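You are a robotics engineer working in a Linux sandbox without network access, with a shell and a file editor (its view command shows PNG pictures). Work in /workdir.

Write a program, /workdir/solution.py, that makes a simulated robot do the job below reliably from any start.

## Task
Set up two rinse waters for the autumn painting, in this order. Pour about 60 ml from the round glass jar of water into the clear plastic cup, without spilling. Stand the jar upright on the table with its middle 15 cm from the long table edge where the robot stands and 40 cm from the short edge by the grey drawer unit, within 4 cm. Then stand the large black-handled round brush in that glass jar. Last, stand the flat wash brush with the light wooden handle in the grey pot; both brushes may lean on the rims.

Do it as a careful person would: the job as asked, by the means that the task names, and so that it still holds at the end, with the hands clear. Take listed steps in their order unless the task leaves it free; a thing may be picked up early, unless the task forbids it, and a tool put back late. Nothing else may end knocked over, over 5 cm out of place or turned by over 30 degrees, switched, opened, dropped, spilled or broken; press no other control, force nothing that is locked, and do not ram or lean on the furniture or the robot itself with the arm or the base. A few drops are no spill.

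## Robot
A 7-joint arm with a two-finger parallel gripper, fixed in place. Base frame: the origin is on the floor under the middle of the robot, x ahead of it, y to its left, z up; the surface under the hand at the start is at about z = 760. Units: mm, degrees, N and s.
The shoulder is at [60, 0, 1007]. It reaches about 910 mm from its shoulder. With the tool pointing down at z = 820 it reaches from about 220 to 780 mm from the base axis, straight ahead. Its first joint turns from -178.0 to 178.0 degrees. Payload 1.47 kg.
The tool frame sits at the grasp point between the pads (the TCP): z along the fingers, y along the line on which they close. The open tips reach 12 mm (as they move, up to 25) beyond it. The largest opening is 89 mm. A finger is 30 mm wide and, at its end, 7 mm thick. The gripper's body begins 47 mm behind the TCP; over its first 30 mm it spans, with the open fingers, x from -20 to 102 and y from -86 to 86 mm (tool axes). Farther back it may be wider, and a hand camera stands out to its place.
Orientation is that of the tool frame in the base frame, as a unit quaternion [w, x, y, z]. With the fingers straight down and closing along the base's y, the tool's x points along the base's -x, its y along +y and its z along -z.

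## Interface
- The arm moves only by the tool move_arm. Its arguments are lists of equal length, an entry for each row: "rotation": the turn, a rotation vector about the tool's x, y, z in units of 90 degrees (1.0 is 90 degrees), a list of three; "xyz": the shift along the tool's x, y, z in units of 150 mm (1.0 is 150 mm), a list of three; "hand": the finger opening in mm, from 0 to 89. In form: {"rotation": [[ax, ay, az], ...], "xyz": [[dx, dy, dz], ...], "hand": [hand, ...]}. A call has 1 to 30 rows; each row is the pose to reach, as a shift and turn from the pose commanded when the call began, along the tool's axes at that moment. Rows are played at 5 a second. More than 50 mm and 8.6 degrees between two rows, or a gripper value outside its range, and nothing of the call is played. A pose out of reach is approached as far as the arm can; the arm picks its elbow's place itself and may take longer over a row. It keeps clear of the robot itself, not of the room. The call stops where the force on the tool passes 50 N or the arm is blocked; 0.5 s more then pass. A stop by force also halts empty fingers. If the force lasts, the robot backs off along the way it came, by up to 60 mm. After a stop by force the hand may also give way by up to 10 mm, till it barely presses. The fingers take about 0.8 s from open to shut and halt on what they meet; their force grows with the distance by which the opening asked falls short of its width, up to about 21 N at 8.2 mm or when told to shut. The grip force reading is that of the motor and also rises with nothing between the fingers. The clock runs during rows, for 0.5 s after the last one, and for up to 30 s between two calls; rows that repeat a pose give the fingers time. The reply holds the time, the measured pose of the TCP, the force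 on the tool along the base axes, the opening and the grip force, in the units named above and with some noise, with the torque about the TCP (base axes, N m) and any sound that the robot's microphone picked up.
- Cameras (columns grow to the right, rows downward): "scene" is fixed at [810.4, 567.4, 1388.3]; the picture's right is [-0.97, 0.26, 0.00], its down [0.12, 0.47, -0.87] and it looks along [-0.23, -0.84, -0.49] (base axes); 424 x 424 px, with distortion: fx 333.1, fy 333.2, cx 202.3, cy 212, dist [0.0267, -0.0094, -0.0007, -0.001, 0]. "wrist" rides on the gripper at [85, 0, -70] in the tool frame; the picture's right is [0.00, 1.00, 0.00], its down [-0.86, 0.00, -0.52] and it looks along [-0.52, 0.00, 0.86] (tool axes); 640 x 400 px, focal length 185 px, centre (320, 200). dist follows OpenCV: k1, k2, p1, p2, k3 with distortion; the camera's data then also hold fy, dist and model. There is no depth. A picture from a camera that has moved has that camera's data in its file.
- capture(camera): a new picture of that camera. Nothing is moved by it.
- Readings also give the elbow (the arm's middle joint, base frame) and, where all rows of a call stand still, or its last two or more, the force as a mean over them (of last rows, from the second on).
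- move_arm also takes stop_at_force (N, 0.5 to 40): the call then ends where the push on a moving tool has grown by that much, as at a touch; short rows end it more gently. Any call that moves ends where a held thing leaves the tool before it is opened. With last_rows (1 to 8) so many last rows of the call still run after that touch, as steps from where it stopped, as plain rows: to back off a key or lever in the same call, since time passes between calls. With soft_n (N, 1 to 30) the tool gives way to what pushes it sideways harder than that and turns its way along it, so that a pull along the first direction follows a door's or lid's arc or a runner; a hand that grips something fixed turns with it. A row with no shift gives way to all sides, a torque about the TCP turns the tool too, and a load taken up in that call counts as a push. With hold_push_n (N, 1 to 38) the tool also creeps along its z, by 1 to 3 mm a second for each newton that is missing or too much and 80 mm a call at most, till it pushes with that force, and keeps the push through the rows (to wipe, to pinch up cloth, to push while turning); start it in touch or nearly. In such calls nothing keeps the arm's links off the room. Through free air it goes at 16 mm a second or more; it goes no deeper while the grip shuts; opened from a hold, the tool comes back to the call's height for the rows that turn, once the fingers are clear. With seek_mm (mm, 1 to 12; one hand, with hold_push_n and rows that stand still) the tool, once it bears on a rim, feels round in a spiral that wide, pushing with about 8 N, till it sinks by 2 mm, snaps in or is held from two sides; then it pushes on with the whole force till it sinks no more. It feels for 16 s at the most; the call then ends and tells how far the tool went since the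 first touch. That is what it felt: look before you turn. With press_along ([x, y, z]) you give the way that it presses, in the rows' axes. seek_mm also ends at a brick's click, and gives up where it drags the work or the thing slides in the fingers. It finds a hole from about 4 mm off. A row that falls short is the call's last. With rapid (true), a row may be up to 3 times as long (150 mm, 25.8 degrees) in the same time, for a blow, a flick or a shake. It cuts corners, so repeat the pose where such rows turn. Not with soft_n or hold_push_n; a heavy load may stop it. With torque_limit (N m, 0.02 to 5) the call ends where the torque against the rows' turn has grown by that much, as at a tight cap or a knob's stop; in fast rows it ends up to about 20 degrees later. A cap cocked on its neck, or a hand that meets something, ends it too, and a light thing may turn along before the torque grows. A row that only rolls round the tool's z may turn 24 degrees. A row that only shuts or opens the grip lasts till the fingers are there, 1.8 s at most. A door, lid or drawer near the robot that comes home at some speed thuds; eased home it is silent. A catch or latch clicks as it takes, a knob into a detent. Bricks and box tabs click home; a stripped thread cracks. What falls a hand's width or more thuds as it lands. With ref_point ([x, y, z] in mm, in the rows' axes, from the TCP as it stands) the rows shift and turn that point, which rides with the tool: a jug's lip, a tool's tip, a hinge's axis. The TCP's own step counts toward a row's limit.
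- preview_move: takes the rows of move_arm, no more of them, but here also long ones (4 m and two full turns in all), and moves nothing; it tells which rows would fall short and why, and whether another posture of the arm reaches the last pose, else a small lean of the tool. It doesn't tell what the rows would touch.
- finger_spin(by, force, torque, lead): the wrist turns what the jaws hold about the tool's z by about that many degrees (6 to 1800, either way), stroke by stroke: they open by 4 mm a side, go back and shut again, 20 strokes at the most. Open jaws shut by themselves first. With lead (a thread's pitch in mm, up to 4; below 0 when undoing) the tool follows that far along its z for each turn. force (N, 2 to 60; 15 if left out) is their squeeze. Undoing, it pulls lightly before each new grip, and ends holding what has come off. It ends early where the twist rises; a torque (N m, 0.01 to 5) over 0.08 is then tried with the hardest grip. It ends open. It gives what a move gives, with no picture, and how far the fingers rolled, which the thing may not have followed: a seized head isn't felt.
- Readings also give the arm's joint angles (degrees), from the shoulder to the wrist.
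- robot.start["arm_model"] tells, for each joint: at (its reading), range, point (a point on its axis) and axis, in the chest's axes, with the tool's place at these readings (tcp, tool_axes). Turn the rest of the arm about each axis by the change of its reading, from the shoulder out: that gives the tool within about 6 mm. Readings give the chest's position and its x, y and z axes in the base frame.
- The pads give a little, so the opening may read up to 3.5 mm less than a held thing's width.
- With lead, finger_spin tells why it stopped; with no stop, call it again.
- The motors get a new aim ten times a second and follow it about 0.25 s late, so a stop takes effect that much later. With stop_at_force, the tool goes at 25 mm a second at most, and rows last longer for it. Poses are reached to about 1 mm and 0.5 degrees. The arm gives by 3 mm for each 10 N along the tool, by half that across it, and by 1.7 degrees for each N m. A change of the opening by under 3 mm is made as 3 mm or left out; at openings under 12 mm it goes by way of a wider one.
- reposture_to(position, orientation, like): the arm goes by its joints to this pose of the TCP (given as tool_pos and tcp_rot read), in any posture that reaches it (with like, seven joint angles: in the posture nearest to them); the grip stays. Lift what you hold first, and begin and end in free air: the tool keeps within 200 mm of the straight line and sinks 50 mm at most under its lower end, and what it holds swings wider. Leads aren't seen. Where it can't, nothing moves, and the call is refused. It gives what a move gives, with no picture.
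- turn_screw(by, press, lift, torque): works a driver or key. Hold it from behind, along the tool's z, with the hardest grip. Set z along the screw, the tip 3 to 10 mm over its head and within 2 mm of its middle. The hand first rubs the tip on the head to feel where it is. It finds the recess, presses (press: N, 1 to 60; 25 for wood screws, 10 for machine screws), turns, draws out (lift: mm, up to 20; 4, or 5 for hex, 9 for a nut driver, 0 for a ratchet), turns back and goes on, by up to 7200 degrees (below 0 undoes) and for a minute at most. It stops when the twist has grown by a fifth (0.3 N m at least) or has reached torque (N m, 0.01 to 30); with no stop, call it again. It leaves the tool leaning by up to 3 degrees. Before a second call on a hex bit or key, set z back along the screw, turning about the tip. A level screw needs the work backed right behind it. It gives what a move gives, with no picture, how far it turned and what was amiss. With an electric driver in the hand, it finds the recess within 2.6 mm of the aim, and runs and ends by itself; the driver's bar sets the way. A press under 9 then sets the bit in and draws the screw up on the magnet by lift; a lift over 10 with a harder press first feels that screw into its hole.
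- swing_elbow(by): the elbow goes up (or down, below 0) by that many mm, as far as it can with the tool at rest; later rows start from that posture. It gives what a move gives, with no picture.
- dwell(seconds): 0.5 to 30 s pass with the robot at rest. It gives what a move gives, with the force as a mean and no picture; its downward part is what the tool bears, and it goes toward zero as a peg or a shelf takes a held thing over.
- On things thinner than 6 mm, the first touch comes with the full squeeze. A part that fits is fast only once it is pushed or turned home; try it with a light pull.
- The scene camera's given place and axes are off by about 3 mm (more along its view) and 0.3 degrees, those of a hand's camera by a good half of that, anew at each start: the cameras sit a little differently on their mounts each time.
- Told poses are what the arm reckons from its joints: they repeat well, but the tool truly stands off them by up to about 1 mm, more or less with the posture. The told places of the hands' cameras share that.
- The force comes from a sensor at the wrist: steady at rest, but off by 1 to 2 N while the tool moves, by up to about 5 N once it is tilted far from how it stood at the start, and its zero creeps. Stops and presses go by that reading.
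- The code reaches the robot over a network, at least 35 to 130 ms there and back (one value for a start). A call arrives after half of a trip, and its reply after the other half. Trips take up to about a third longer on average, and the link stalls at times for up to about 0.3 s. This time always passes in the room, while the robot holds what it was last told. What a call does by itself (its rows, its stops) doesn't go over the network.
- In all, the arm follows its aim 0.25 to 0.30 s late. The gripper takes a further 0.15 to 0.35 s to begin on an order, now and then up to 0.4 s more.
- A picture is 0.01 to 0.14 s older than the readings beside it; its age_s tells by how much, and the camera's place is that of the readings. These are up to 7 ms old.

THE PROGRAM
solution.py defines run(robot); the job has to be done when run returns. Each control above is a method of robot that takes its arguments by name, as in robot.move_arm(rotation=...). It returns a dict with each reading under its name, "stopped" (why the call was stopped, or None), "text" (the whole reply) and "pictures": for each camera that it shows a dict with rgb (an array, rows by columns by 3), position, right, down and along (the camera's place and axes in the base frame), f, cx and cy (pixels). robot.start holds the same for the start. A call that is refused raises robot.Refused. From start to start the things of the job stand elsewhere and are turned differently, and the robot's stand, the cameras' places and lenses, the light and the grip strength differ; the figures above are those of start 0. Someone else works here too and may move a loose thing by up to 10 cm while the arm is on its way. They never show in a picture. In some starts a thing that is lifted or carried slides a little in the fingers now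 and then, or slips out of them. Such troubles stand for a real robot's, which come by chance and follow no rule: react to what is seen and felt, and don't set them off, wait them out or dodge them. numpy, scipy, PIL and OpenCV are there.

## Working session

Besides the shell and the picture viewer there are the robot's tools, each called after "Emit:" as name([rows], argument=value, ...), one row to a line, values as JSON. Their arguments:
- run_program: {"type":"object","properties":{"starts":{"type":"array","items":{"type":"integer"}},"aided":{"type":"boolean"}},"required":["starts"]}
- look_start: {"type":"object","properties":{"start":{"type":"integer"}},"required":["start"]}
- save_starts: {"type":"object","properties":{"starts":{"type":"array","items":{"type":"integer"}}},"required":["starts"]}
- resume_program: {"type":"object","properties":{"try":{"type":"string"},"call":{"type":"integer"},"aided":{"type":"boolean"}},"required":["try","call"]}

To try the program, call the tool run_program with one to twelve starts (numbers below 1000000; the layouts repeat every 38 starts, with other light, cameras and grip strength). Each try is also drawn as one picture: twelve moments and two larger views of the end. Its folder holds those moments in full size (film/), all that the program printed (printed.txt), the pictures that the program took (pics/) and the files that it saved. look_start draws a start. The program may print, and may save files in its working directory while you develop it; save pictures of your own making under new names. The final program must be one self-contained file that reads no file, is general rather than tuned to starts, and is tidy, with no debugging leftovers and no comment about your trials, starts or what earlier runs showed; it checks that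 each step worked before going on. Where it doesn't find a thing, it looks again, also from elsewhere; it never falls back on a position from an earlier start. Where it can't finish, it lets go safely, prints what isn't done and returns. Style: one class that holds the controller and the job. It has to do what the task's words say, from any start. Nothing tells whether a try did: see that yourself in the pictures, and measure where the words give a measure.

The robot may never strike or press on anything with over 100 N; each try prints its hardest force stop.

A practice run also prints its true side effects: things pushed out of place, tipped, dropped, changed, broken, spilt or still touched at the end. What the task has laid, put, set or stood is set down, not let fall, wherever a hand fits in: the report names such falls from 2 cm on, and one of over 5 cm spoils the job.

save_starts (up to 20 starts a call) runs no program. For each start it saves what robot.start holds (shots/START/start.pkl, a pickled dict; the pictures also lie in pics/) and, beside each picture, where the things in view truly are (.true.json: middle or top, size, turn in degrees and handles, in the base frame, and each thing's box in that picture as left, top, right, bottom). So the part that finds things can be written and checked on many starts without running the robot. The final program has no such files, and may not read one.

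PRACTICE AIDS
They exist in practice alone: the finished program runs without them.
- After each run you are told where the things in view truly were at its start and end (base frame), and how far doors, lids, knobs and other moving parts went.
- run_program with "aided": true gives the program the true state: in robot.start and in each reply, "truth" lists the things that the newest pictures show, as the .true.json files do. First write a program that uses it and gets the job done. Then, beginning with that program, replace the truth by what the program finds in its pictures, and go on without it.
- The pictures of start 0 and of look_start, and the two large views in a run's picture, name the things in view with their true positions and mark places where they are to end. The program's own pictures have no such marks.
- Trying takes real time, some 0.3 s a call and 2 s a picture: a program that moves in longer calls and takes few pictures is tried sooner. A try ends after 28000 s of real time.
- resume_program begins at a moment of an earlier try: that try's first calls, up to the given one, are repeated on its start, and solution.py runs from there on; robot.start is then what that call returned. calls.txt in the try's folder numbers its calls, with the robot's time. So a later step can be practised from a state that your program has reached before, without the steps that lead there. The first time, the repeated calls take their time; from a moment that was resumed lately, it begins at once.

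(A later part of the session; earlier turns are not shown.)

View /workdir/m.png

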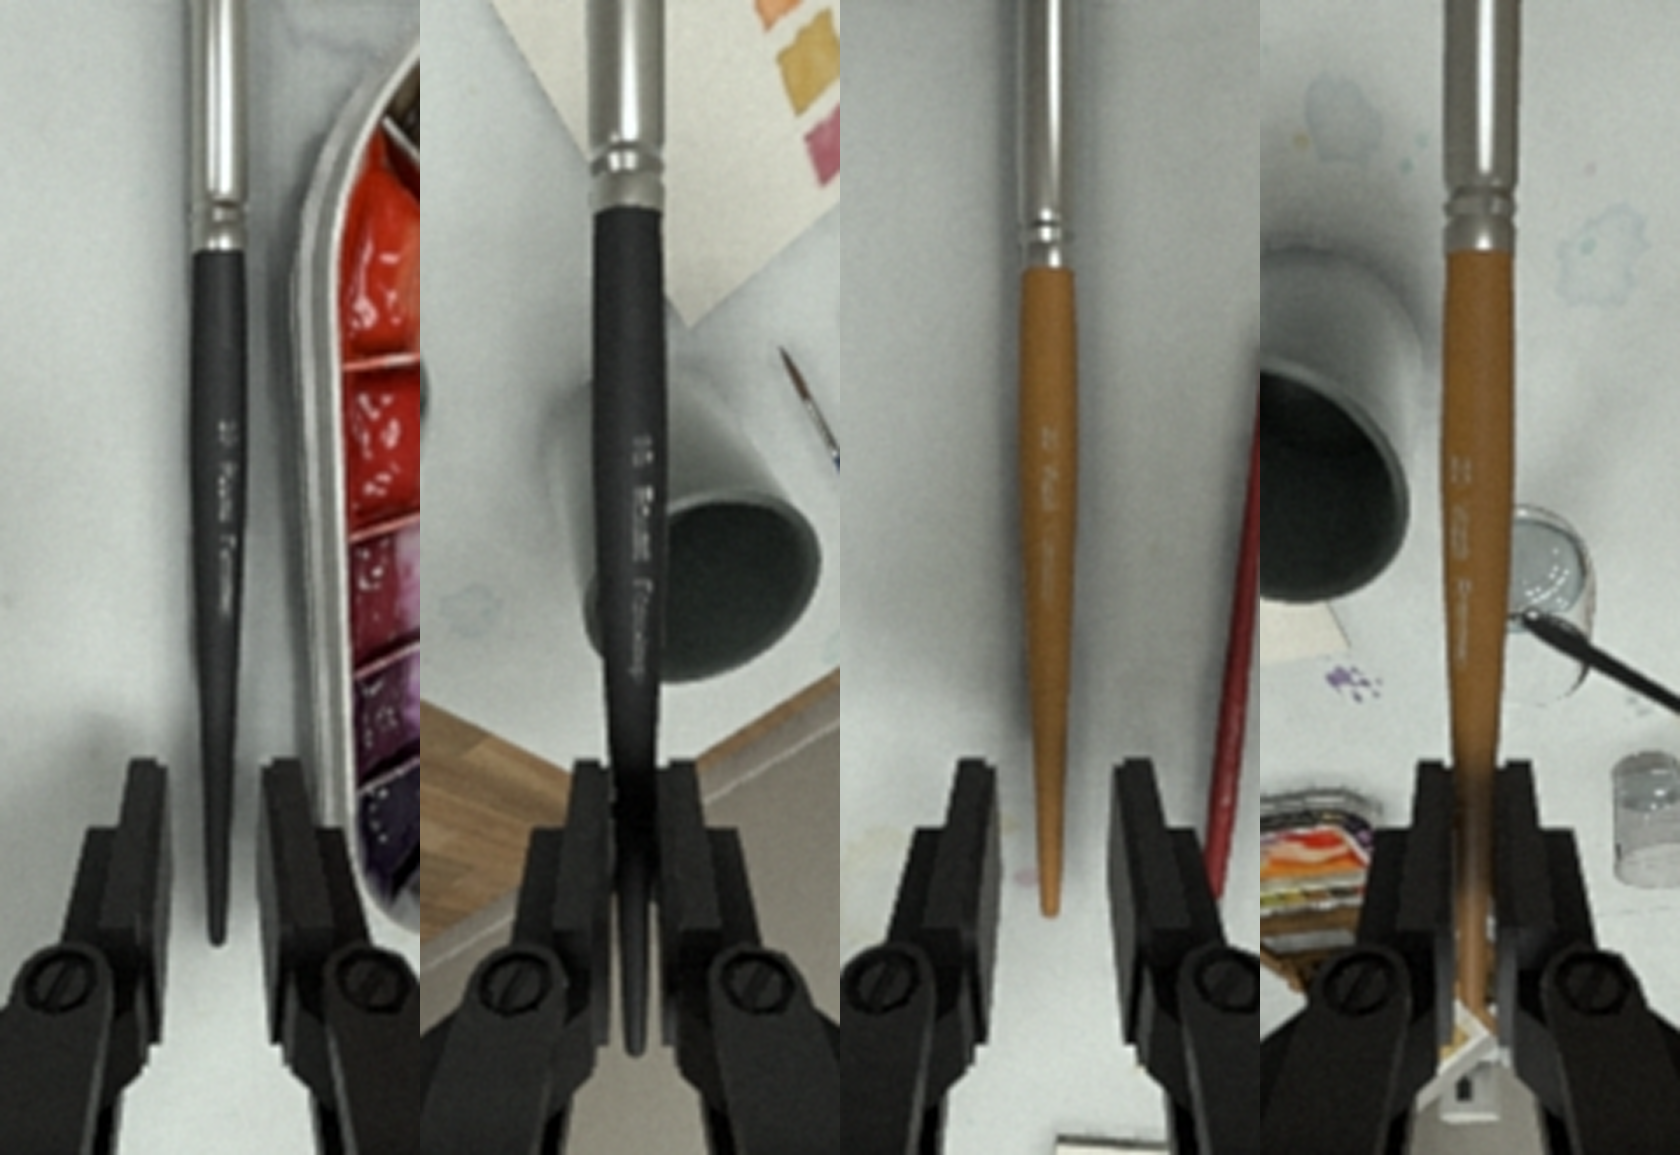

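```bash
cd /workdir; wc -l dev/main.py; sed -n 1,420p dev/main.py
```

```text
1229 dev/main.py
"""Sets up two rinse waters: pours from the jar into the cup, parks the jar, stands two brushes.

Everything is found with the hand camera, by fitting known outlines to its pictures. Moves are
tried on a model of the arm and the room before they are made. Units: mm, degrees, ml.
"""
import cv2
import numpy as np
from scipy import optimize
from scipy.spatial.transform import Rotation

TABLE = 760.0                 # height of the table top
PARK = (150.0, 398.0)         # the jar's place, from the long and the short table edge
DOSE = 60.0                   # to be poured
FIRST_DOSE = 42.0             # the first pour aims low; the rest is topped up by sight
OPEN, NARROW, SHUT = 89.0, 20.0, 0.0
UP = np.array([0.0, 0.0, 1.0])
AIR = TABLE + 300.0           # from this height on the hand is clear of what stands on the table
CARRY = TABLE + 235.0         # the height of the jar's rim on its way
SIDES = range(-150, 151, 15)  # headings from which the jar may be brought
UNFIT = 1000.0                # the cost of a route that can't be taken

# Vessels: height, outer radius at the rim, and the jar's outer radius over its height.
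JAR_H, JAR_R = 96.0, 35.0
CUP_H, CUP_R = 96.0, 40.0
POT_H, POT_R = 120.0, 50.0
JAR_WALL = ([0, 4, 10, 20, 33, 55, 70, 83, 96], [29, 34, 38.5, 42, 43.5, 42.2, 40.3, 38, 35])
BULK = {"jar": (41, TABLE + JAR_H), "cup": (CUP_R, TABLE + CUP_H), "pot": (POT_R, TABLE + POT_H)}
LIP_AHEAD = -6.0              # the lip's place past the cup's middle: the stream carries forward
POUR_LAG = 3.7                # a brief pour needs this much more tilt than a standing one

# Brushes: where handle, ferrule and bristles end (from the butt), the grip's distance from the
# end that goes into the vessel, the fingers' opening for it, and the handle's half width along it.
BRUSHES = {
    "round brush": {"vessel": "jar", "bristles down": True, "parts": (158, 202, 235), "grip": 172, "opening": 17},
    "flat brush": {"vessel": "pot", "bristles down": False, "parts": (142, 184, 210), "grip": 160, "opening": 21}}
HANDLE = ([0, 0.78, 1], [2.4, 5.6, 4.4])
# How a brush leans in a vessel: the floor's height, the foot's distance from the middle, the lean.
SEATS = {"jar": (9.0, 22.0, 27.5), "pot": (13.0, 34.0, 33.0)}

# Table places are given from the corner by the drawer unit: across the table, along it.
SEARCH = {"jar": [(660, 560), (680, 740), (640, 380), (330, 560), (170, 400)],
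          "cup": [(150, 650), (200, 800), (200, 480), (450, 560)],
          "pot": [(170, 200), (220, 350), (400, 200)],
          "round brush": [(300, 700), (220, 520), (480, 660), (220, 850), (220, 250)],
          "flat brush": [(330, 170), (200, 300), (460, 260), (200, 100), (220, 560)]}
# Keep-out boxes of the room: (from, to) across the table, along it and in height.
ROOM = np.array([
    (0, 950, 0, 1900, 0, 760), (340, 660, 595, 805, 0, 784),              # table, palette
    (465, 720, 165, 290, 0, 803), (620, 700, 40, 125, 0, 825),            # sponge and tape, timer
    (485, 575, 15, 135, 0, 985), (780, 950, 20, 300, 0, 1045),            # spray bottle, paper roll
    (335, 950, -900, -33, 0, 906), (935, 1100, -900, 1900, 0, 2500),      # drawer unit, wall
    (315, 665, 850, 1110, 0, 808), (690, 950, 1100, 1900, 0, 900),        # easel foot, things behind it
    (325, 390, 846, 1265, 0, 850), (390, 450, 846, 1265, 0, 892),         # sloping drawing board
    (450, 510, 846, 1265, 0, 931), (510, 570, 846, 1265, 865, 968),
    (570, 622, 846, 1265, 915, 996), (500, 740, 925, 1050, 0, 1060)], float)
DISHES = ((500, 355, 45, 803), (620, 355, 45, 803))              # table place, radius, top
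COLUMNS = ((60, 0, 68, 1070), (-121, 159, 35, 2000))             # the robot's foot and pole, base frame

# The hand in the tool frame: balls that cover it (x, y, z, radius), its camera, and the
# outline of a fully open finger as that camera sees it.
HAND = np.array([
    (0, 0, -250, 46), (0, 0, -205, 42), (0, 0, -165, 42), (0, -42, -168, 14),
    (0, 20, -125, 38), (0, -20, -125, 38), (0, 24, -92, 33), (0, -24, -92, 33),
    (0, 30, -62, 25), (0, -30, -62, 25), (-42, 0, -110, 22), (-42, 0, -90, 22),
    (90, 0, -80, 20), (58, 0, -105, 10)], float)
CAMERA = np.array([85.0, 0.0, -70.0])
FINGER = np.array([(14.2, 53.5, -23.7), (14.2, 52, 11.8), (14.2, 45, 11.5), (-14, 44.4, 11.2), (-15.7, 45, -24.5)])


class Setback(Exception):
    """A step did not work out."""


# -------------------------------------------------------------------- poses

def pose(place=(0, 0, 0), yaw=0.0, tilt=0.0, roll=0.0):
    """A 4 x 4 pose whose z axis is tilted from the vertical toward the heading yaw."""
    out = np.eye(4)
    out[:3, :3] = Rotation.from_euler("ZYZ", [yaw, tilt, roll], degrees=True).as_matrix()
    out[:3, 3] = place
    return out


def pointing(place, yaw, pitch):
    """The tool pointing pitch degrees below the heading yaw, with its camera on top."""
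    return pose(place, yaw, 90 + pitch, 180)


def shifted(start, by):
    out = np.array(start)
    out[..., :3, 3] += by
    return out


def backed(tool, by):
    return shifted(tool, -by * tool[:3, 2])


def placed(frame, points):
    return np.asarray(points) @ frame[:3, :3].T + frame[:3, 3]


def between(a, b, parts):
    """Poses on the straight way from a to b (single or stacked), at the given fractions."""
    parts = np.asarray(parts, float)
    turn = Rotation.from_matrix((np.swapaxes(a[..., :3, :3], -1, -2) @ b[..., :3, :3]).reshape(-1, 3, 3))
    steps = turn.as_rotvec().reshape(a.shape[:-2] + (1, 3)) * parts[:, None]
    out = np.repeat(a[..., None, :, :], len(parts), -3)
    out[..., :3, :3] = out[..., :3, :3] @ Rotation.from_rotvec(steps.reshape(-1, 3)).as_matrix().reshape(
        steps.shape + (3,))
    out[..., :3, 3] += (b - a)[..., None, :3, 3] * parts[:, None]
    return out


def apart(a, b):
    """Distance and angle between two poses."""
    angle = Rotation.from_matrix(a[:3, :3].T @ b[:3, :3]).magnitude()
    return np.linalg.norm(a[:3, 3] - b[:3, 3]), np.degrees(angle)


def heading(vector):
    return np.degrees(np.arctan2(vector[1], vector[0]))


def level(yaw):
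    yaw = np.radians(yaw)
    return np.stack([np.cos(yaw), np.sin(yaw), 0 * yaw], -1)


def at(xy, z):
    xy = np.asarray(xy, float)
    return np.stack(np.broadcast_arrays(xy[..., 0], xy[..., 1], z), -1)


def wrapped(angle):
    return (angle + 180.0) % 360.0 - 180.0


# -------------------------------------------------------------------- vessels and water

def jar_bore(height):
    return np.interp(height, *JAR_WALL) - np.interp(height, (30, JAR_H), (2.2, 3.3))


def cup_bore(height):
    return 26.0 + 0.11 * height


def volume(bore, floor, height):
    return np.pi * np.mean(bore(np.linspace(floor, height, 60)) ** 2) * (height - floor) / 1000


def height_in_jar(amount):
    heights = np.arange(4.0, JAR_H, 2)
    return np.interp(amount, [volume(jar_bore, 4, height) for height in heights], heights)


def tilt_that_keeps(amount):
    """The jar's tilt at which that much water stays in it."""
    h, tilts = np.arange(4.5, JAR_H), np.arange(89.0, 10, -1)
    edge = jar_bore(JAR_H) - (JAR_H - h) / np.tan(np.radians(tilts))[:, None]
    x = np.clip(edge / jar_bore(h), -1, 1)
    kept = np.sum(jar_bore(h) ** 2 * (np.arccos(x) - x * np.sqrt(1 - x * x)), 1) / 1000
    return np.interp(amount, kept, tilts)


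def lip_height(tilt, ahead, clear=13.0):
    """How far over the cup's rim the jar's lip must be for the jar's wall to clear that rim."""
    h = np.linspace(0, JAR_H, 49)
    out, down = np.interp(h, *JAR_WALL) - JAR_R, JAR_H - h
    sin, cos = np.sin(np.radians(tilt)), np.cos(np.radians(tilt))
    inside = out * cos - down * sin + ahead + CUP_R + 2
    room = np.sqrt(np.maximum(clear ** 2 - np.minimum(inside, 0) ** 2, 0))
    return np.max((out * sin + down * cos + room)[inside > -clear])


# -------------------------------------------------------------------- pictures
# A curve is an array (..., 2, points, 3): its points, and points a little further along it.

def ring(radius, height, count=40):
    angle = np.linspace(0, 360, count, endpoint=False) + [[0], [0.5]]
    return np.asarray(radius)[..., None, None, None] * level(angle) + np.asarray(height)[..., None, None, None] * UP


def polyline(corners, count=10):
    corners = np.asarray(corners, float)
    parts = (np.arange(count) + 1.0) / (count + 1) + [[0], [0.001]]
    return (corners[:-1, None] + parts[:, None, :, None] * np.diff(corners, axis=0)[:, None]).reshape(2, -1, 3)


def project(picture, points):
    rays = (points - picture["position"]) @ np.transpose([picture["right"], picture["down"], picture["along"]])
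    centre = picture["cx"] - 0.5, picture["cy"] - 0.5
    return rays[..., :2] / np.maximum(rays[..., 2:], 0.01) * picture["f"] + centre


def sample(image, pixels):
    """The image's values at the pixel places; zero outside it."""
    flat = np.clip(pixels.reshape(-1, 2), -10, 5000).astype(np.float32)
    rows = np.resize(flat, (len(flat) // 1024 + 1, 1024, 2))
    values = cv2.remap(image, rows, None, cv2.INTER_LINEAR).reshape(-1, *image.shape[2:])
    return values[:len(flat)].reshape(pixels.shape[:-1] + image.shape[2:])


def beside(picture, curve, aside=0.0):
    """Pixel places that many mm to the right of a curve, and its normals there."""
    pixels = project(picture, curve)
    normal = (pixels[..., 1, :, ::-1] - pixels[..., 0, :, ::-1]) * (-1, 1)
    normal /= np.linalg.norm(normal, axis=-1, keepdims=True) + 1e-9
    depth = np.maximum((curve[..., 0, :, :] - picture["position"]) @ picture["along"], 1.0)
    return pixels[..., 0, :, :] + normal * (aside * picture["f"] / depth)[..., None], normal


def outline(picture, curve, aside=0.0):
    """How well the picture's edges follow a curve, 1 at best."""
    pixels, normal = beside(picture, curve, aside)
    seen, (x, y) = sample(picture["edges"], pixels), np.moveaxis(normal, -1, 0)
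    return np.mean(seen[..., 0] * (x * x - y * y) + 2 * seen[..., 1] * x * y, -1)


def contrast(picture, curve, channel, reach=0.8, aside=0.0):
    """How much brighter it is right of a curve than left of it, reach pixels away; 1 at best."""
    pixels, normal = beside(picture, curve, aside)
    sides = np.array([pixels + reach * normal, pixels - reach * normal])
    right, left = sample(picture["colour"], sides)[..., channel]
    return np.mean(np.tanh((right - left) / 0.35) * (sample(picture["clear"], sides).min(0) > 0.99), -1)


def develop(picture, covers):
    """Adds log colours, edge directions and the part that the covers (convex bodies) leave clear."""
    clear = np.ones(picture["rgb"].shape[:2], np.float32)
    for cover in covers:
        cv2.fillConvexPoly(clear, cv2.convexHull(project(picture, cover).round().astype(np.int32)), 0)
    colour = cv2.GaussianBlur(np.log(picture["rgb"].astype(np.float32) + 15), (0, 0), 0.7)
    dy, dx = np.gradient(colour, axis=(0, 1))
    power = np.sum(dx * dx + dy * dy, 2)
    scale = 0.6 * power + 1.2 * cv2.GaussianBlur(power, (0, 0), 2.0) + 12 * np.percentile(power, 30) + 1e-5
    edges = np.dstack([np.sum(dx * dx - dy * dy, 2), np.sum(2 * dx * dy, 2)]) / scale[..., None]
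    edges = cv2.GaussianBlur(edges.astype(np.float32), (0, 0), 0.6)
    return {**picture, "clear": clear, "colour": colour, "all edges": edges, "edges": edges * clear[..., None]}


def unmasked(picture):
    return {**picture, "clear": np.ones_like(picture["clear"]), "edges": picture["all edges"]}


def grid(*axes):
    return np.stack(np.meshgrid(*axes, indexing="ij"), -1).reshape(-1, len(axes))


def best_fit(score, candidates, step):
    """The best fit near the most promising candidates, searched in steps of that size; also its score."""
    offsets = grid(*[(-1, 0, 1)] * len(step)) * step
    for _ in range(3):
        values = np.concatenate([score(candidates[k:k + 2000]) for k in range(0, len(candidates), 2000)])
        leaders = candidates[np.argsort(-values)[:16]]
        candidates = np.unique(np.round(leaders[:, None] + offsets, 3).reshape(-1, len(step)), axis=0)
    found = optimize.minimize(lambda x: -score(x[None])[0], leaders[0], method="Nelder-Mead", options={
        "initial_simplex": leaders[0] + np.vstack([np.zeros(len(step)), np.diag(step) / 2]),
        "xatol": 0.03, "fatol": 1.0})
    return found.x, -found.fun


def vessel_tint(picture, name, spots):
    """How far the colours at the spots are from those of that vessel; 0 where they agree."""
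    radius, height, (darkest, lightest), blue = {"jar": (24, 22, (-0.55, -0.05), 0.045),
                                                 "cup": (20, 8, (-0.75, 0.0), 0.015),
                                                 "pot": (34, POT_H, (-3.0, -0.8), 0.02)}[name]
    pixels = project(picture, at(spots, TABLE)[:, None] + ring(radius, height, 11)[0])
    tones = sample(picture["colour"], pixels) - picture["white"]
    light = tones.mean(-1)
    hue = np.hypot(tones[..., 2] - tones[..., 0] - blue, 2 * (tones[..., 1] - light))
    wrong = 2 * np.maximum(hue - 0.06, 0) + np.abs(light - np.clip(light, darkest, lightest))
    return np.median(wrong * (sample(picture["clear"], pixels) > 0.99), 1)


def vessel_score(picture, name, spots):
    """How much the picture looks like that vessel standing at each of the spots."""
    feet = at(spots, TABLE)[:, None, None]
    if name == "jar":
        rim, levels = feet + ring(33.7, JAR_H - 1.4), np.arange(16.0, 62, 4)
        water = outline(picture, feet[:, None] + ring(jar_bore(levels), levels, 20)).max(1)
        dark_rim = 0.4 * contrast(picture, rim, 1, 1, 1.95) - 0.6 * contrast(picture, rim, 1, 1, -1.95)
        fit = 0.25 * outline(picture, rim, 1.95) + 0.5 * dark_rim + 0.25 * water
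    elif name == "cup":
        rim = feet + ring(CUP_R, CUP_H - 1)
        fit = 0.7 * outline(picture, rim) + 0.3 * outline(picture, feet + ring(28.5, 1))
    else:
        rim = feet + ring(POT_R - 1, POT_H - 1)
        fit = outline(picture, rim)
    shown = sample(picture["clear"], project(picture, rim[:, 0])).mean(1)
    return fit / np.maximum(shown, 0.7) - vessel_tint(picture, name, spots)


def brush_colour(picture, name):
    """An image that is 1 where the colour is that brush's, -1 where it is not, 0 where hidden."""
    red, green, blue = np.moveaxis(picture["colour"] - picture["white"], -1, 0)
    if name == "round brush":
        like = np.minimum((-green - 0.7) / 0.2, (0.3 - np.abs(red - blue)) / 0.08)
    else:
        like = np.minimum((green - blue - 0.14) / 0.06, (red - green - 0.08) / 0.06)
    return (np.tanh(like) * picture["clear"]).astype(np.float32)


def brush_score(picture, like, name, butts, ways):
    """How much the picture looks like that brush running from each butt along each way."""
    handle, ferrule, _ = BRUSHES[name]["parts"]
    shaft = np.linspace(4, handle - 3, 13)
    total = weight = 0.0
    for along, aside, share in ((shaft, 0, 0.42), (shaft[::2], 10, -0.14), (shaft[::2], -10, -0.14),
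                                (np.linspace(handle + 3, ferrule - 3, 5), 0, -0.15),
                                (np.array([-3, -7, -12]), 0, -0.07), (ferrule + np.array([4, 10, 16]), 0, 0.08)):
        curve = butts[:, None, None] + (along + [[0], [1]])[..., None] * ways[:, None, None]
        pixels = beside(picture, curve, aside)[0]
        total += share * sample(like, pixels).mean(-1)
        weight += abs(share) * sample(picture["clear"], pixels).mean(-1)
    return total / (0.55 * weight + 0.45)


class RinseWaters:
    """The arm's controller and the job."""

    def __init__(self, robot):
        self.robot = robot
        self.hand = OPEN
        self.note(robot.start)
        model = robot.start["arm_model"]
        chest = np.array(robot.start["chest position"])
        self.joint_zero = np.array(model["at"])
        self.joint_axis = np.array(model["axis"]) / np.linalg.norm(model["axis"], axis=1)[:, None]
        self.joint_point = np.array(model["point"]) + chest
        self.joint_range = np.array(model["range"])
        self.joint_range[3], self.joint_range[5] = (-15, 165), (-92, 140)    # short of folding onto itself
        self.tool_zero = pose(np.array(model["tcp"]) + chest)
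        self.tool_zero[:3, :3] = Rotation.from_matrix(np.transpose(model["tool_axes"])).as_matrix()
        self.random = np.random.default_rng(0)
        self.camera = CAMERA          # the hand camera's place in the tool frame
        self.corner = None            # pose of the table corner: x across the table, y along it
        self.place = {}               # where the vessels were last seen to stand
        self.lying = {}               # where the brushes were last seen, or a thing was lost
        self.load = None              # the name of what is in the hand
        self.held = None              # its pose in the tool frame
        self.gripped = None           # that pose when the jar was gripped
        self.way_back = None          # the route on which the held brush was picked up
        self.in_jar = self.in_cup = 0.0
        self.steepest = None          # the jar's tilt at the last pour
        self.tries = 0                # failed tries at the present step

    # ---------------------------------------------------------------- motion

    def note(self, reply):
        w, x, y, z = reply["tcp_rot"]
        self.tool = pose(reply["tool_pos"])
        self.tool[:3, :3] = Rotation.from_quat([x, y, z, w]).as_matrix()
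        self.joints = np.array(reply["joint angles"])
        self.gap = reply["finger_gap"]
        self.stopped = reply.get("stopped")

    def play(self, rows, **options):
        """Plays tool poses as rows; returns why the arm stopped, or None."""
        for first in range(0, len(rows), 30):
            local = np.linalg.inv(self.tool) @ np.array(rows[first:first + 30])
            self.note(self.robot.move_arm(
                rotation=(Rotation.from_matrix(local[:, :3, :3]).as_rotvec() / (np.pi / 2)).tolist(),
                xyz=(local[:, :3, 3] / 150).tolist(), hand=[float(self.hand)] * len(local), **options))
            self.check_load()
            if self.stopped:
                break
        return self.stopped

    def check_load(self):
        if self.load and (self.gap < (60 if self.load == "jar" else 2.5) or "left the tool" in str(self.stopped)):
            name, self.load = self.load, None
            self.lying[name] = self.tool[:2, 3]
            raise Setback(f"the {name} left the fingers")

    def move(self, *stations, step=42.0, turn=7.5, smooth=False):
        """Goes through the stations in straight lines; smooth legs start and end gently."""
        rows, last = [], self.tool
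        for number, station in enumerate(stations, 1):
            length, angle = apart(last, station)
            if length < 0.01 and angle < 0.01 and number < len(stations):
                continue
            count = int(np.ceil(max(length / step, angle / turn, 0.5) * (1.6 if smooth else 1)))
            parts = np.arange(1, count + 1) / count
            rows += list(between(last, station, (1 - np.cos(np.pi * parts)) / 2 if smooth else parts))
            last = station
            if smooth or number == len(stations):
                self.follow(rows)
                rows = []

    def follow(self, rows):
        if self.play(rows):
            raise Setback(f"the arm stopped: {self.stopped}")
        length, angle = apart(self.tool, rows[-1])
        if length > 12 or angle > 4:
            raise Setback("the arm fell short of its aim")

    def feel(self, target, force):
        """Creeps toward the target; tells whether something was touched on the way."""
        count = int(apart(self.tool, target)[0] / 3) + 1
        return bool(self.play(between(self.tool, target, np.arange(1, count + 1) / count), stop_at_force=force))

    def grip(self, opening):
        self.hand = opening
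        self.play([self.tool])

    def release(self, opening):
        self.load = None
        self.grip(opening)

    def take_posture(self, target, joints):
        x, y, z, w = Rotation.from_matrix(target[:3, :3]).as_quat()
        self.note(self.robot.reposture_to(position=target[:3, 3].tolist(), orientation=[w, x, y, z],
                                          like=joints.tolist()))
        self.check_load()
        if self.stopped:
            raise Setback(f"the arm stopped: {self.stopped}")

    def rise(self, back=0.0):
```

```bash
cd /workdir; sed -n 420,860p dev/main.py
```

```text
    def rise(self, back=0.0):
        """Takes the hand up into free air, first drawing it back by that much, or a load straight up."""
        if self.tool[2, 3] < AIR - 10:
            inward = -level(heading(self.tool[:3, 3] - self.joint_point[1]))
            firsts = [shifted(backed(self.tool, by), (125 if self.load else 20) * UP) for by in (back, back / 2)]
            routes = [[first, shifted(first, max(AIR - first[2, 3], 0) * UP + by * inward)]
                      for first in firsts for by in (0, 60, 150, -80)]
            cost = self.judge(routes, self.joints, self.gap, skip=["jar"] if back else [])[0]
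            route = routes[np.argmin(cost + 50 * (np.arange(8) > 3))]
            if back:
                self.move(route[0], step=20)
            self.move(*route)

    # ---------------------------------------------------------------- planning

    def links(self, joints):
        """Tool poses, joint axes and joint points for a stack of joint angles."""
        angle = np.radians(joints - self.joint_zero)
        turn, shift = np.tile(np.eye(3), (len(joints), 1, 1)), np.zeros((len(joints), 3))
        axes, points = [], []
        for i, (axis, point) in enumerate(zip(self.joint_axis, self.joint_point)):
            axes.append(turn @ axis)
            points.append(turn @ point + shift)
            cross = np.cross(np.eye(3), axis)
            turn = turn @ (np.eye(3) + np.sin(angle[:, i, None, None]) * cross
                           + (1 - np.cos(angle[:, i, None, None])) * (cross @ cross))
            shift = points[-1] - turn @ point
        tool = np.tile(np.eye(4), (len(joints), 1, 1))
        tool[:, :3, :3], tool[:, :3, 3] = turn, shift
        return tool @ self.tool_zero, np.stack(axes, 1), np.stack(points, 1)

    def solve(self, joints, targets, rounds, damping=4.0):
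        """Least joint motion toward the targets, as the arm does it; also gives what is missing."""
        for left in range(rounds, -1, -1):
            tool, axes, points = self.links(joints)
            twist = Rotation.from_matrix(targets[:, :3, :3] @ tool[:, :3, :3].transpose(0, 2, 1)).as_rotvec()
            error = np.hstack([(targets - tool)[:, :3, 3], 200 * twist])
            if not left:
                return joints, np.linalg.norm(error, axis=1)
            effect = np.concatenate([np.cross(axes, tool[:, None, :3, 3] - points), 200 * axes], 2)
            normal = effect.transpose(0, 2, 1) @ effect + damping ** 2 * np.eye(6)
            step = np.degrees(effect @ np.linalg.solve(normal, error[..., None]))[..., 0]
            joints = joints + step * (25 / np.maximum(np.abs(step).max(1, keepdims=True), 25))

    def clearance(self, joints, opening, load=(), skip=()):
        """Least distance of the arm, the hand and its load from the room and the robot's foot."""
        tool, axes, points = self.links(joints)
        shoulder, elbow, wrist = points[:, 1], points[:, 3], points[:, 4]
        fingers = [ball for side in (-1, 1) for ball in (
            (0, side * (0.34 * opening + 42), -38 - 0.33 * opening, 15),
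            (0, side * (opening / 2 + 7), -20 - opening / 8, 11),
            (8, side * (opening / 2 + 6), 1 - opening / 8, 7), (-8, side * (opening / 2 + 6), 1 - opening / 8, 7))]
        balls = np.array([*HAND, *fingers, *load])
        arm = [(0.35 * shoulder + 0.65 * elbow, 72), (elbow + 35 * axes[:, 3], 60), (elbow - 25 * axes[:, 3], 60),
               (wrist - 290 * axes[:, 4] + 15 * axes[:, 3], 58), (wrist - 235 * axes[:, 4], 48),
               (wrist - 190 * axes[:, 4], 46), (wrist - 150 * axes[:, 4], 44),
               (wrist - 100 * axes[:, 4] - 40 * axes[:, 5], 38), (wrist - 50 * axes[:, 4] - 58 * axes[:, 5], 36),
               (wrist - 52 * axes[:, 5], 42), (wrist + 5 * axes[:, 5], 44),
               ((wrist + tool[:, :3, 3] - 205 * tool[:, :3, 2]) / 2, 42)]
        centres = np.concatenate([np.stack([centre for centre, _ in arm], 1),
                                  balls[:, :3] @ tool[:, :3, :3].transpose(0, 2, 1) + tool[:, None, :3, 3]], 1)
        radii = np.r_[[radius for _, radius in arm], balls[:, 3]]
        x, y, z = np.moveaxis(centres, -1, 0)
        free = np.full(x.shape, 1e3)
        posts = [(*xy, *BULK[name]) for name, xy in self.place.items() if name not in skip]
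        if self.corner is not None:
            posts += [(*self.on_table(u, v), radius, top) for u, v, radius, top in DISHES]
            u, v, _ = np.moveaxis((centres - self.corner[:3, 3]) @ self.corner[:3, :3], -1, 0)
            for u0, u1, v0, v1, z0, z1 in ROOM:
                free = np.minimum(free, np.sqrt((u - np.clip(u, u0, u1)) ** 2 + (v - np.clip(v, v0, v1)) ** 2
                                                + (z - np.clip(z, z0, z1)) ** 2))
        for i, (px, py, radius, top) in enumerate([*COLUMNS, *posts]):
            away = np.hypot(np.maximum(np.hypot(x - px, y - py) - radius, 0), np.maximum(z - top, 0))
            first = 3 if i == 0 else 0
            free[:, first:] = np.minimum(free, away)[:, first:]
        for part in (0.0, 0.35):
            upper_arm = (shoulder + part * (elbow - shoulder))[:, None]
            free[:, 8:] = np.minimum(free, np.linalg.norm(centres - upper_arm, axis=2) - 90)[:, 8:]
        return (free - radii).min(1)

    def judge(self, routes, joints, opening, load=(), skip=()):
        """Follows each route from its joint angles: the costs (over UNFIT: unfit) and the last angles."""
        routes = np.array(routes)
        joints = np.broadcast_to(joints, (len(routes), 7))
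        routes = np.concatenate([self.links(joints)[0][:, None], routes], 1)
        room, slack = np.full((2, len(routes)), 1e3)
        least_room = np.minimum(self.clearance(joints, opening, load, skip) - 2, 0)
        fault, travel = np.zeros((2, len(routes)))
        for leg in range(routes.shape[1] - 1):
            a, b = routes[:, leg], routes[:, leg + 1]
            size = np.linalg.norm((b - a)[:, :3] * [250, 250, 250, 1], axis=(1, 2)).max()
            count = int(np.clip(size / 55, 2, 14))
            for targets in np.moveaxis(between(a, b, np.arange(1, count + 1) / count), 1, 0):
                before = joints
                joints, missing = self.solve(joints, targets, 4)
                jump = np.abs(joints - before).max(1)
                travel += jump
                fault = np.maximum(fault, np.maximum(missing - 1.0, (jump - 40) / 5))
                slack = np.minimum(slack, np.minimum(joints - self.joint_range[:, 0],
                                                     self.joint_range[:, 1] - joints).min(1))
                room = np.minimum(room, self.clearance(joints, opening, load, skip))
        elbow = self.links(joints)[2][:, 3, 2] - self.joint_point[1, 2]
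        cost = (300 / (np.maximum(room, 0) + 4) + 30 * np.exp(-np.maximum(slack, 0) / 10) + travel / 60
                + (300 - elbow) / 80 + np.sum((joints[:, ::2] / 110) ** 2, 1) + fault - np.minimum(room, 0)
                + UNFIT * ((fault > 0) | (room < least_room) | (slack < 3)))
        return cost, joints

    def postures(self, targets, count):
        """Various postures that reach the targets: the targets' indices and the joint angles."""
        index = np.repeat(np.arange(len(targets)), count)
        wrist = targets[index, :3, 3] - 250 * targets[index, :3, 2] - self.joint_point[1]
        joints = self.random.uniform([-45, -10, -60, 60, -160, -50, -150], [45, 50, 60, 120, 160, 100, 150],
                                     (len(index), 7))
        joints[:, 0] += heading(wrist.T)
        joints, _ = self.solve(joints, targets[index], 25, 40.0)
        joints, missing = self.solve(joints, targets[index], 10)
        joints = wrapped(joints)
        good = (missing < 1) & np.all((joints > self.joint_range[:, 0]) & (joints < self.joint_range[:, 1]), 1)
        return index[good], joints[good]

    def prepare(self, routes, extra, opening, sequel=lambda *_: 0.0, skip=(), load=()):
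        """Picks a route and a posture that also suit the sequel, and goes to the route's first pose."""
        routes, count = np.array(routes), len(routes)
        entry, first = self.judge(routes[:, :1], self.joints, self.gap, load)
        index, others = self.postures(routes[:, 0], 8)
        if len(index):
            swing = [self.clearance(self.joints + part * (others - self.joints), self.gap, load)
                     for part in np.linspace(0, 1, 13)]
            entry = np.r_[entry, 6 + np.abs(others - self.joints).max(1) / 40
                          + 40 * np.exp(-np.maximum(np.min(swing, 0) - 20, -90) / 25)]
        index, first = np.r_[np.arange(count), index], np.r_[first, others]
        cost, last = self.judge(routes[index], first, opening, skip=skip)
        cost += (extra + self.random.uniform(0, 8 * self.tries, count))[index] + entry
        found = []
        for k in np.argsort(cost)[:12]:
            if cost[k] > UNFIT or (len(found) >= 3 and min(found)[0] < cost[k] + 30):
                break
            found.append((cost[k] + sequel(index[k], last[k]), k))
        for total, k in sorted(found):
            if total < UNFIT:
                try:
                    if k < count:
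                        self.move(routes[k, 0])
                    else:
                        self.take_posture(routes[index[k], 0], first[k])
                    return index[k]
                except self.robot.Refused:
                    continue
        raise Setback("no clear way was found")

    # ---------------------------------------------------------------- looking

    def on_table(self, u, v):
        return placed(self.corner, at(np.stack([u, v], -1), 0))[..., :2]

    def covers(self):
        """Convex bodies round the palm, the fingers and what they hold, in the base frame."""
        half, tip = self.gap / 2, 25 - 11 * (self.gap / OPEN) ** 2
        bodies = [grid((-30, 26), (-45, 45), (-47, -75))]
        for side in (-1, 1):
            bodies.append([(x, side * (half + y), tip - z) for x in (-16, 16)
                           for y, z in ((-1, -1), (8, -1), (16, 20), (-1, 50), (16, 50))])
            bodies.append([(x, side * y, z) for x in (-12, 12) for y, z in (
                (half, tip - 40), (half + 22, tip - 42), (half / 1.5 + 58, -55), (40, -75))])
        if self.load == "jar":
            bodies.append(placed(self.held, ring([37, 43], [0, -55])[:, 0].reshape(-1, 3)))
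        elif self.load:
            bodies.append(placed(self.held, ring([8, 8], [0, 235])[:, 0].reshape(-1, 3)))
        return [placed(self.tool, body) for body in bodies]

    def look(self):
        """A picture of the hand camera, with the colour of the bare table as its white."""
        picture = self.robot.capture(camera="wrist")["pictures"]["wrist"]
        picture = develop({**picture, "tool": self.tool, "position": placed(self.tool, self.camera)}, self.covers())
        if self.corner is not None:
            spots = self.on_table(*grid(np.arange(10, 930, 12), np.arange(10, 1200, 12)).T)
            pixels = project(picture, at(spots, TABLE))
            tones = sample(picture["colour"], pixels)[sample(picture["clear"], pixels) > 0.99]
            tones = tones if len(tones) > 50 else picture["colour"].reshape(-1, 3)
            rank = np.argsort(tones.min(1))
            picture["white"] = np.median(tones[rank[len(rank) * 6 // 10:len(rank) * 9 // 10]], 0)
        return picture

    def view(self, xy, distance, steep=80.0, yaw=0.0):
        """Brings the hand camera to look at a spot on the table, from near the given direction."""
        options = [(yaw + turn, steep - flatter, distance + farther, abs(turn) / 6 + flatter / 2 + farther / 6)
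                   for turn in (0, -25, 25, -60, 60, -100, 100) for flatter in (0, 15) for farther in (0, 70)]
        routes = []
        for turn, slope, away, _ in options:
            target = pointing((0, 0, 0), turn, slope - 13)
            eye = at(xy, TABLE + 40) - away * pointing((0, 0, 0), turn, slope)[:3, 2]
            routes.append([shifted(target, eye - target[:3, :3] @ CAMERA)])
        self.rise()
        if self.hand != OPEN:
            self.grip(OPEN)
        self.prepare(routes, np.array(options)[:, 3], OPEN)
        return self.look()

    def fit_camera(self, pictures):
        """Measures where the camera truly sits on the hand, from the open fingers in its pictures."""
        curve = np.concatenate([polyline(FINGER), polyline(FINGER * (1, -1, 1))], 1)

        def score(errors):
            return np.mean([outline(unmasked(picture), placed(picture["tool"], curve - errors[:, None, None]))
                            for picture in pictures], 0)

        error, fit = best_fit(score, grid(*[np.arange(-8, 8.1, 1)] * 3), (0.7, 0.7, 0.7))
        if fit > 0.3:
            self.camera = self.camera + error
            for picture in pictures:
                picture["position"] = placed(picture["tool"], self.camera)

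    def fit_corner(self, picture):
        """Finds the long table edge and the short one that meets it; tells whether both were seen."""
        def edge(lines, start, way, side):
            ways = level(lines[:, 2] + way)[:, None, None]
            curve = at(lines[:, :2], TABLE)[:, None, None] + (start + [[0], [1]])[..., None] * ways
            shown = sample(picture["clear"], project(picture, curve[:, 0])).mean(1)
            steps = [side * contrast(picture, curve, 2, reach) for reach in (1.2, 4, 12)]
            return (steps[0] + np.minimum(steps[1], steps[2])) / 2 / np.maximum(shown, 0.4)

        (x, _, yaw), long_fit = best_fit(lambda lines: edge(lines * (1, 0, 1), np.arange(-700, 600, 20), 90, 1),
                                         grid(np.arange(60.0, 450, 4), [0], np.arange(-15, 15.1, 0.5)), (2, 1, 0.3))

        def corners(along):
            return np.c_[(x, 0) + along * level(yaw + 90)[:2], np.full(len(along), yaw)]

        along, short_fit = best_fit(lambda along: edge(corners(along), np.arange(15, 520, 12), 0, -1),
                                    grid(np.arange(-1100, 0, 2)), (1,))
        found = min(long_fit, short_fit) > 0.4
        if found:
            self.corner = pose(at(corners(along[None])[0, :2], 0), yaw)
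        return found

    def spots(self, picture, around, reach, least):
        """Table places round a spot, under two pixels apart in the picture, and their spacing."""
        step = max(1.7 * np.linalg.norm(at(around, TABLE + 60) - picture["position"]) / picture["f"], least)
        spots = around + grid(*[np.arange(-reach, reach + step, step)] * 2)
        u, v = ((spots - self.corner[:2, 3]) @ self.corner[:2, :2]).T
        return spots[(u > 5) & (u < 900) & (v > 5)], step

    def find_vessel(self, picture, name, around, reach):
        """Where the vessel stands within reach of a spot, or None."""
        spots, step = self.spots(picture, around, reach, 1.0)
        if len(spots):
            spots = spots[np.argsort(vessel_tint(picture, name, spots), kind="stable")[:9000]]
            spot, fit = best_fit(lambda spots: vessel_score(picture, name, spots), spots, (step / 2, step / 2))
            if fit > 0.3:
                return spot
        return None

    def find_brush(self, picture, name, around, reach, yaws=range(0, 360, 4)):
        """Tip and butt of the brush lying within reach of a spot, or None."""
        handle, _, length = BRUSHES[name]["parts"]
        like = brush_colour(picture, name)
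        spots, step = self.spots(picture, around, reach, 2.8)
        if not len(spots):
            return None
        thick = sample(like, project(picture, at(spots, TABLE + 5)))
        rim = sample(like, project(picture, at(spots, TABLE + 5)[:, None] + ring(13, 0, 12)[0])).mean(1)
        spots = spots[np.argsort(rim - 2 * thick)[:500]]
        shaft = np.linspace(4, handle - 3, 25)

        def lying(places):
            ways = level(places[:, 2])
            return at(places[:, :2], TABLE + 5) - 0.7 * handle * ways, ways

        def rough(places):
            return brush_score(picture, like, name, *lying(places))

        def fine(places):
            butts, ways = lying(places)
            curve = butts[:, None, None] + (shaft + [[0], [1]])[..., None] * ways[:, None, None]
            width = np.interp(shaft / handle, *HANDLE)
            return rough(places) + contrast(picture, curve, 2, 1, width) - contrast(picture, curve, 2, 1, -width)

        index, yaw = grid(np.arange(len(spots)), np.arange(len(yaws))).T
        place, _ = best_fit(rough, np.c_[spots[index], np.array(yaws)[yaw]], (step, step, 1.3))
        along, across, turn = grid(np.arange(-8, 9, 2), np.arange(-3, 3.1, 1), np.arange(-2, 2.1, 0.5)).T
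        nearby = along[:, None] * level(place[2]) + across[:, None] * level(place[2] + 90) + turn[:, None] * UP
        place, _ = best_fit(fine, place + nearby, (1, 1, 0.4))
        if rough(place[None])[0] < 0.62:
            return None
        (butt,), (way,) = lying(place[None])
        self.lying[name] = (butt + length / 2 * way)[:2]
        return np.array([butt + length * way, butt])[:, :2]

    def search(self, name):
        """Looks where the thing was last seen, then at other parts of the table, till it is found."""
        known = self.place.get(name, self.lying.get(name))
        spots = ([] if known is None else [known]) + [self.on_table(*spot) for spot in SEARCH[name]]
        for number, spot in enumerate(spots):
            far = np.linalg.norm(spot) > 680
            picture = self.view(spot, 420 if far else 330 if name in BRUSHES else 380, 62 if far else 80,
                                (0, 50, -50)[(number // 2 + self.tries // 2) % 3])
            found = (self.find_brush if name in BRUSHES else self.find_vessel)(picture, name, spot, 330)
            if found is not None:
                if name not in BRUSHES:
                    self.place[name] = found
                return found
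        raise Setback(f"the {name} was not found")

    def confirm(self, picture, name):
        """Refits a vessel's place from close by; gives its shift, which may only be slight."""
        before = self.place[name]
        for reach in (14, 130):
            seen = self.find_vessel(picture, name, before, reach)
            if seen is not None:
                self.place[name] = seen
                if np.linalg.norm(seen - before) < 15:
                    return at(seen - before, 0)
                break
        raise Setback(f"the {name} is not where it was")

    def survey(self):
        """Finds the table corner, the pot and the cup."""
        pictures = [self.look()]
        for place, yaw in (((400, -150), -15), ((420, -380), 0), ((430, 60), -30), ((330, -300), -60)):
            self.prepare([[pointing(at(place, 1150), yaw + turn, 65)] for turn in (0, -10, 10)], 0, OPEN)
            pictures.append(self.look())
            if self.fit_corner(pictures[-1]):
                break
        else:
            raise Setback("the table corner was not found")
        areas = {name: self.on_table(*SEARCH[name][0]) for name in ("pot", "cup")}
        views = {name: self.view(xy, 380) for name, xy in areas.items()}
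        self.fit_camera([*pictures, *views.values()])
        self.fit_corner(pictures[-1])
        for name, xy in areas.items():
            seen = self.find_vessel(views[name], name, xy, 260)
            self.place[name] = self.search(name) if seen is None else seen

    # ---------------------------------------------------------------- the jar

    def jar_grasps(self, xy):
        """Ways to take the jar from the side: their costs, their routes, and how far to draw it in.

        A route ends with two grips. The first, high on the taper, centres the jar and draws it in
        if it stands far off. The second, by the belly, holds it near its centre of mass."""
        offset = at(xy, 0) - self.joint_point[1]
        turns = (0, -9, 9, -18, 18, 26, 34, 42) if np.linalg.norm(offset[:2]) > 600 else range(-120, 121, 20)
        costs, routes, pulls = [], [], []
        for pitch, height, nearest in ((28, 58, 4.5), (20, 58, 1.0), (12, 58, -1.0), (20, 64, 0.0), (12, 64, -2.0)):
            for turn in turns:
                yaw = heading(offset) + turn
                for short in np.arange(nearest, 17, 2.0):
                    grasp = pointing(at(xy, TABLE + height) - short * level(yaw), yaw, pitch)
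                    wrist = grasp[:3, 3] - 247 * grasp[:3, 2] - self.joint_point[1]
                    along = wrist @ grasp[:3, 2]
                    if np.hypot(along, np.sqrt(wrist @ wrist - along ** 2) - 76) < 647:
                        break
                else:
                    continue
                high = shifted(grasp, (80 - height) * UP)
                hover = shifted(backed(high, 120), 15 * UP)
                for aside in (0, 60):
                    side = -aside * self.corner[:3, 1]
                    costs.append((short - nearest) + abs(pitch - 20) / 4 + 2 * (height - 58)
                                 + min(abs(turn), 45) / 8 + aside / 30)
                    routes.append([shifted(backed(hover, 80), 110 * UP + 2 * side), shifted(hover, side),
                                   shifted(backed(high, 58), 4 * UP), high, grasp])
                    pulls.append((nearest - short) * level(yaw))
        if not routes:
            raise Setback("the jar is out of reach")
        return np.array(costs), routes, pulls

    @staticmethod
    def upright(tool, xy):
        """The pose in the tool frame of the rim of a jar that stands there."""
        return np.linalg.inv(tool) @ pose(at(xy, TABLE + JAR_H), heading(tool[:3, 2]))

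    def see_rim(self, picture, held):
        """The jar's pose in the tool frame, shifted to where the picture shows its rim."""
        jar, picture = self.tool @ held, unmasked(picture)
        rim = placed(jar, ring(33.7, -1.4, 72))
        curve, aside = np.concatenate([rim, rim[:, 24:49]], 1), np.repeat([1.95, -2.4], [72, 25])
        ray = picture["position"] - jar[:3, 3]
        ray /= np.linalg.norm(ray)
        axes = np.array([ray, np.cross(ray, jar[:3, 1]), jar[:3, 1]])
        shift, fit = best_fit(lambda shifts: outline(picture, curve + (shifts @ axes)[:, None, None], aside),
                              grid(np.arange(-16, 11, 1.0), np.arange(-18, 18.1, 0.5), (-1.5, 0, 1.5)), (0.5, 0.3, 0.4))
        return np.linalg.inv(self.tool) @ shifted(jar, shift @ axes) if fit > 0.33 else None

    def see_water(self, picture, held, tilts, heights):
        """The tilt of the near-upright jar and the height of its water that suit the water line, or None."""
        jar, picture = self.tool @ held, unmasked(picture)
        frame = pose(jar[:3, 3], heading(jar[:3, 1]) - 90)
        options = grid(tilts, heights)
        tilt, height = np.radians(options[:, 0]), options[:, 1]
        middles = (height - JAR_H)[:, None] * np.c_[np.sin(tilt), 0 * tilt, np.cos(tilt)]
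        far_sides = ring(jar_bore(height), 0, 72)[:, :, np.r_[0:18, 55:72]] + middles[:, None, None]
        fits = contrast(picture, placed(frame, far_sides), 0)
        return options[np.argmax(fits)] if fits.max() > 0.2 else None

    def take_jar(self):
        """Finds the jar, grips it and lifts it a little."""
        xy = self.search("jar")
        costs, routes, pulls = self.jar_grasps(xy)

        def lifted(k, joints):
            held = self.upright(routes[k][-1], xy + pulls[k][:2])
            last = self.judge([[shifted(routes[k][-1], 35 * UP)]], joints, 80, skip=["jar"])[1][0]
            if self.dosed():
                return self.plan_carry(last, held, self.park_tails(held, [self.on_table(*PARK)]))[0]
            return self.plan_pour(last, held)[0]

        best = self.prepare(routes, costs, OPEN, lifted, ["jar"])
        route, pull = np.array(routes[best]), pulls[best]
        for k, step in enumerate((42, 25, 16), 1):
            self.move(route[k], step=step)
            route = shifted(route, self.confirm(self.look(), "jar"))
        self.move(route[3], step=10)
        self.grip(SHUT)
        centred = 70 < self.gap < 86
        if centred and np.linalg.norm(pull) > 1:
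            self.move(shifted(self.tool, pull), step=5)
            self.place["jar"] = self.place["jar"] + pull[:2]
        self.grip(OPEN)
        if not centred:
            raise Setback("the jar is not between the fingers")
        self.move(route[4], step=10)
        self.confirm(self.look(), "jar")
        self.grip(SHUT)
        picture, expected = self.look(), self.upright(self.tool, self.place["jar"])
        held = self.see_rim(picture, expected)
        sound = held is not None and apart(held, expected)[0] < 8 and 77 < self.gap < 87.5
        water = self.see_water(picture, held, [0], np.arange(12, 75, 0.2)) if sound else None
        if water is None:
            self.grip(OPEN)
            raise Setback("no water is seen in the jar" if sound else "the jar is not held well")
        self.load, self.held, self.gripped = "jar", held, held
        self.in_jar = volume(jar_bore, 4, water[1])
        del self.place["jar"]
        self.move(shifted(self.tool, 35 * UP), step=16, smooth=True)

    def jar_slid(self, picture, slack):
        """Whether the rim has moved in the fingers; along the line of sight it is seen less sharply."""
        seen = self.see_rim(picture, self.held)
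        if seen is None:
            return True
        shift, ray = (seen - self.held)[:3, 3], self.camera - self.held[:3, 3]
```

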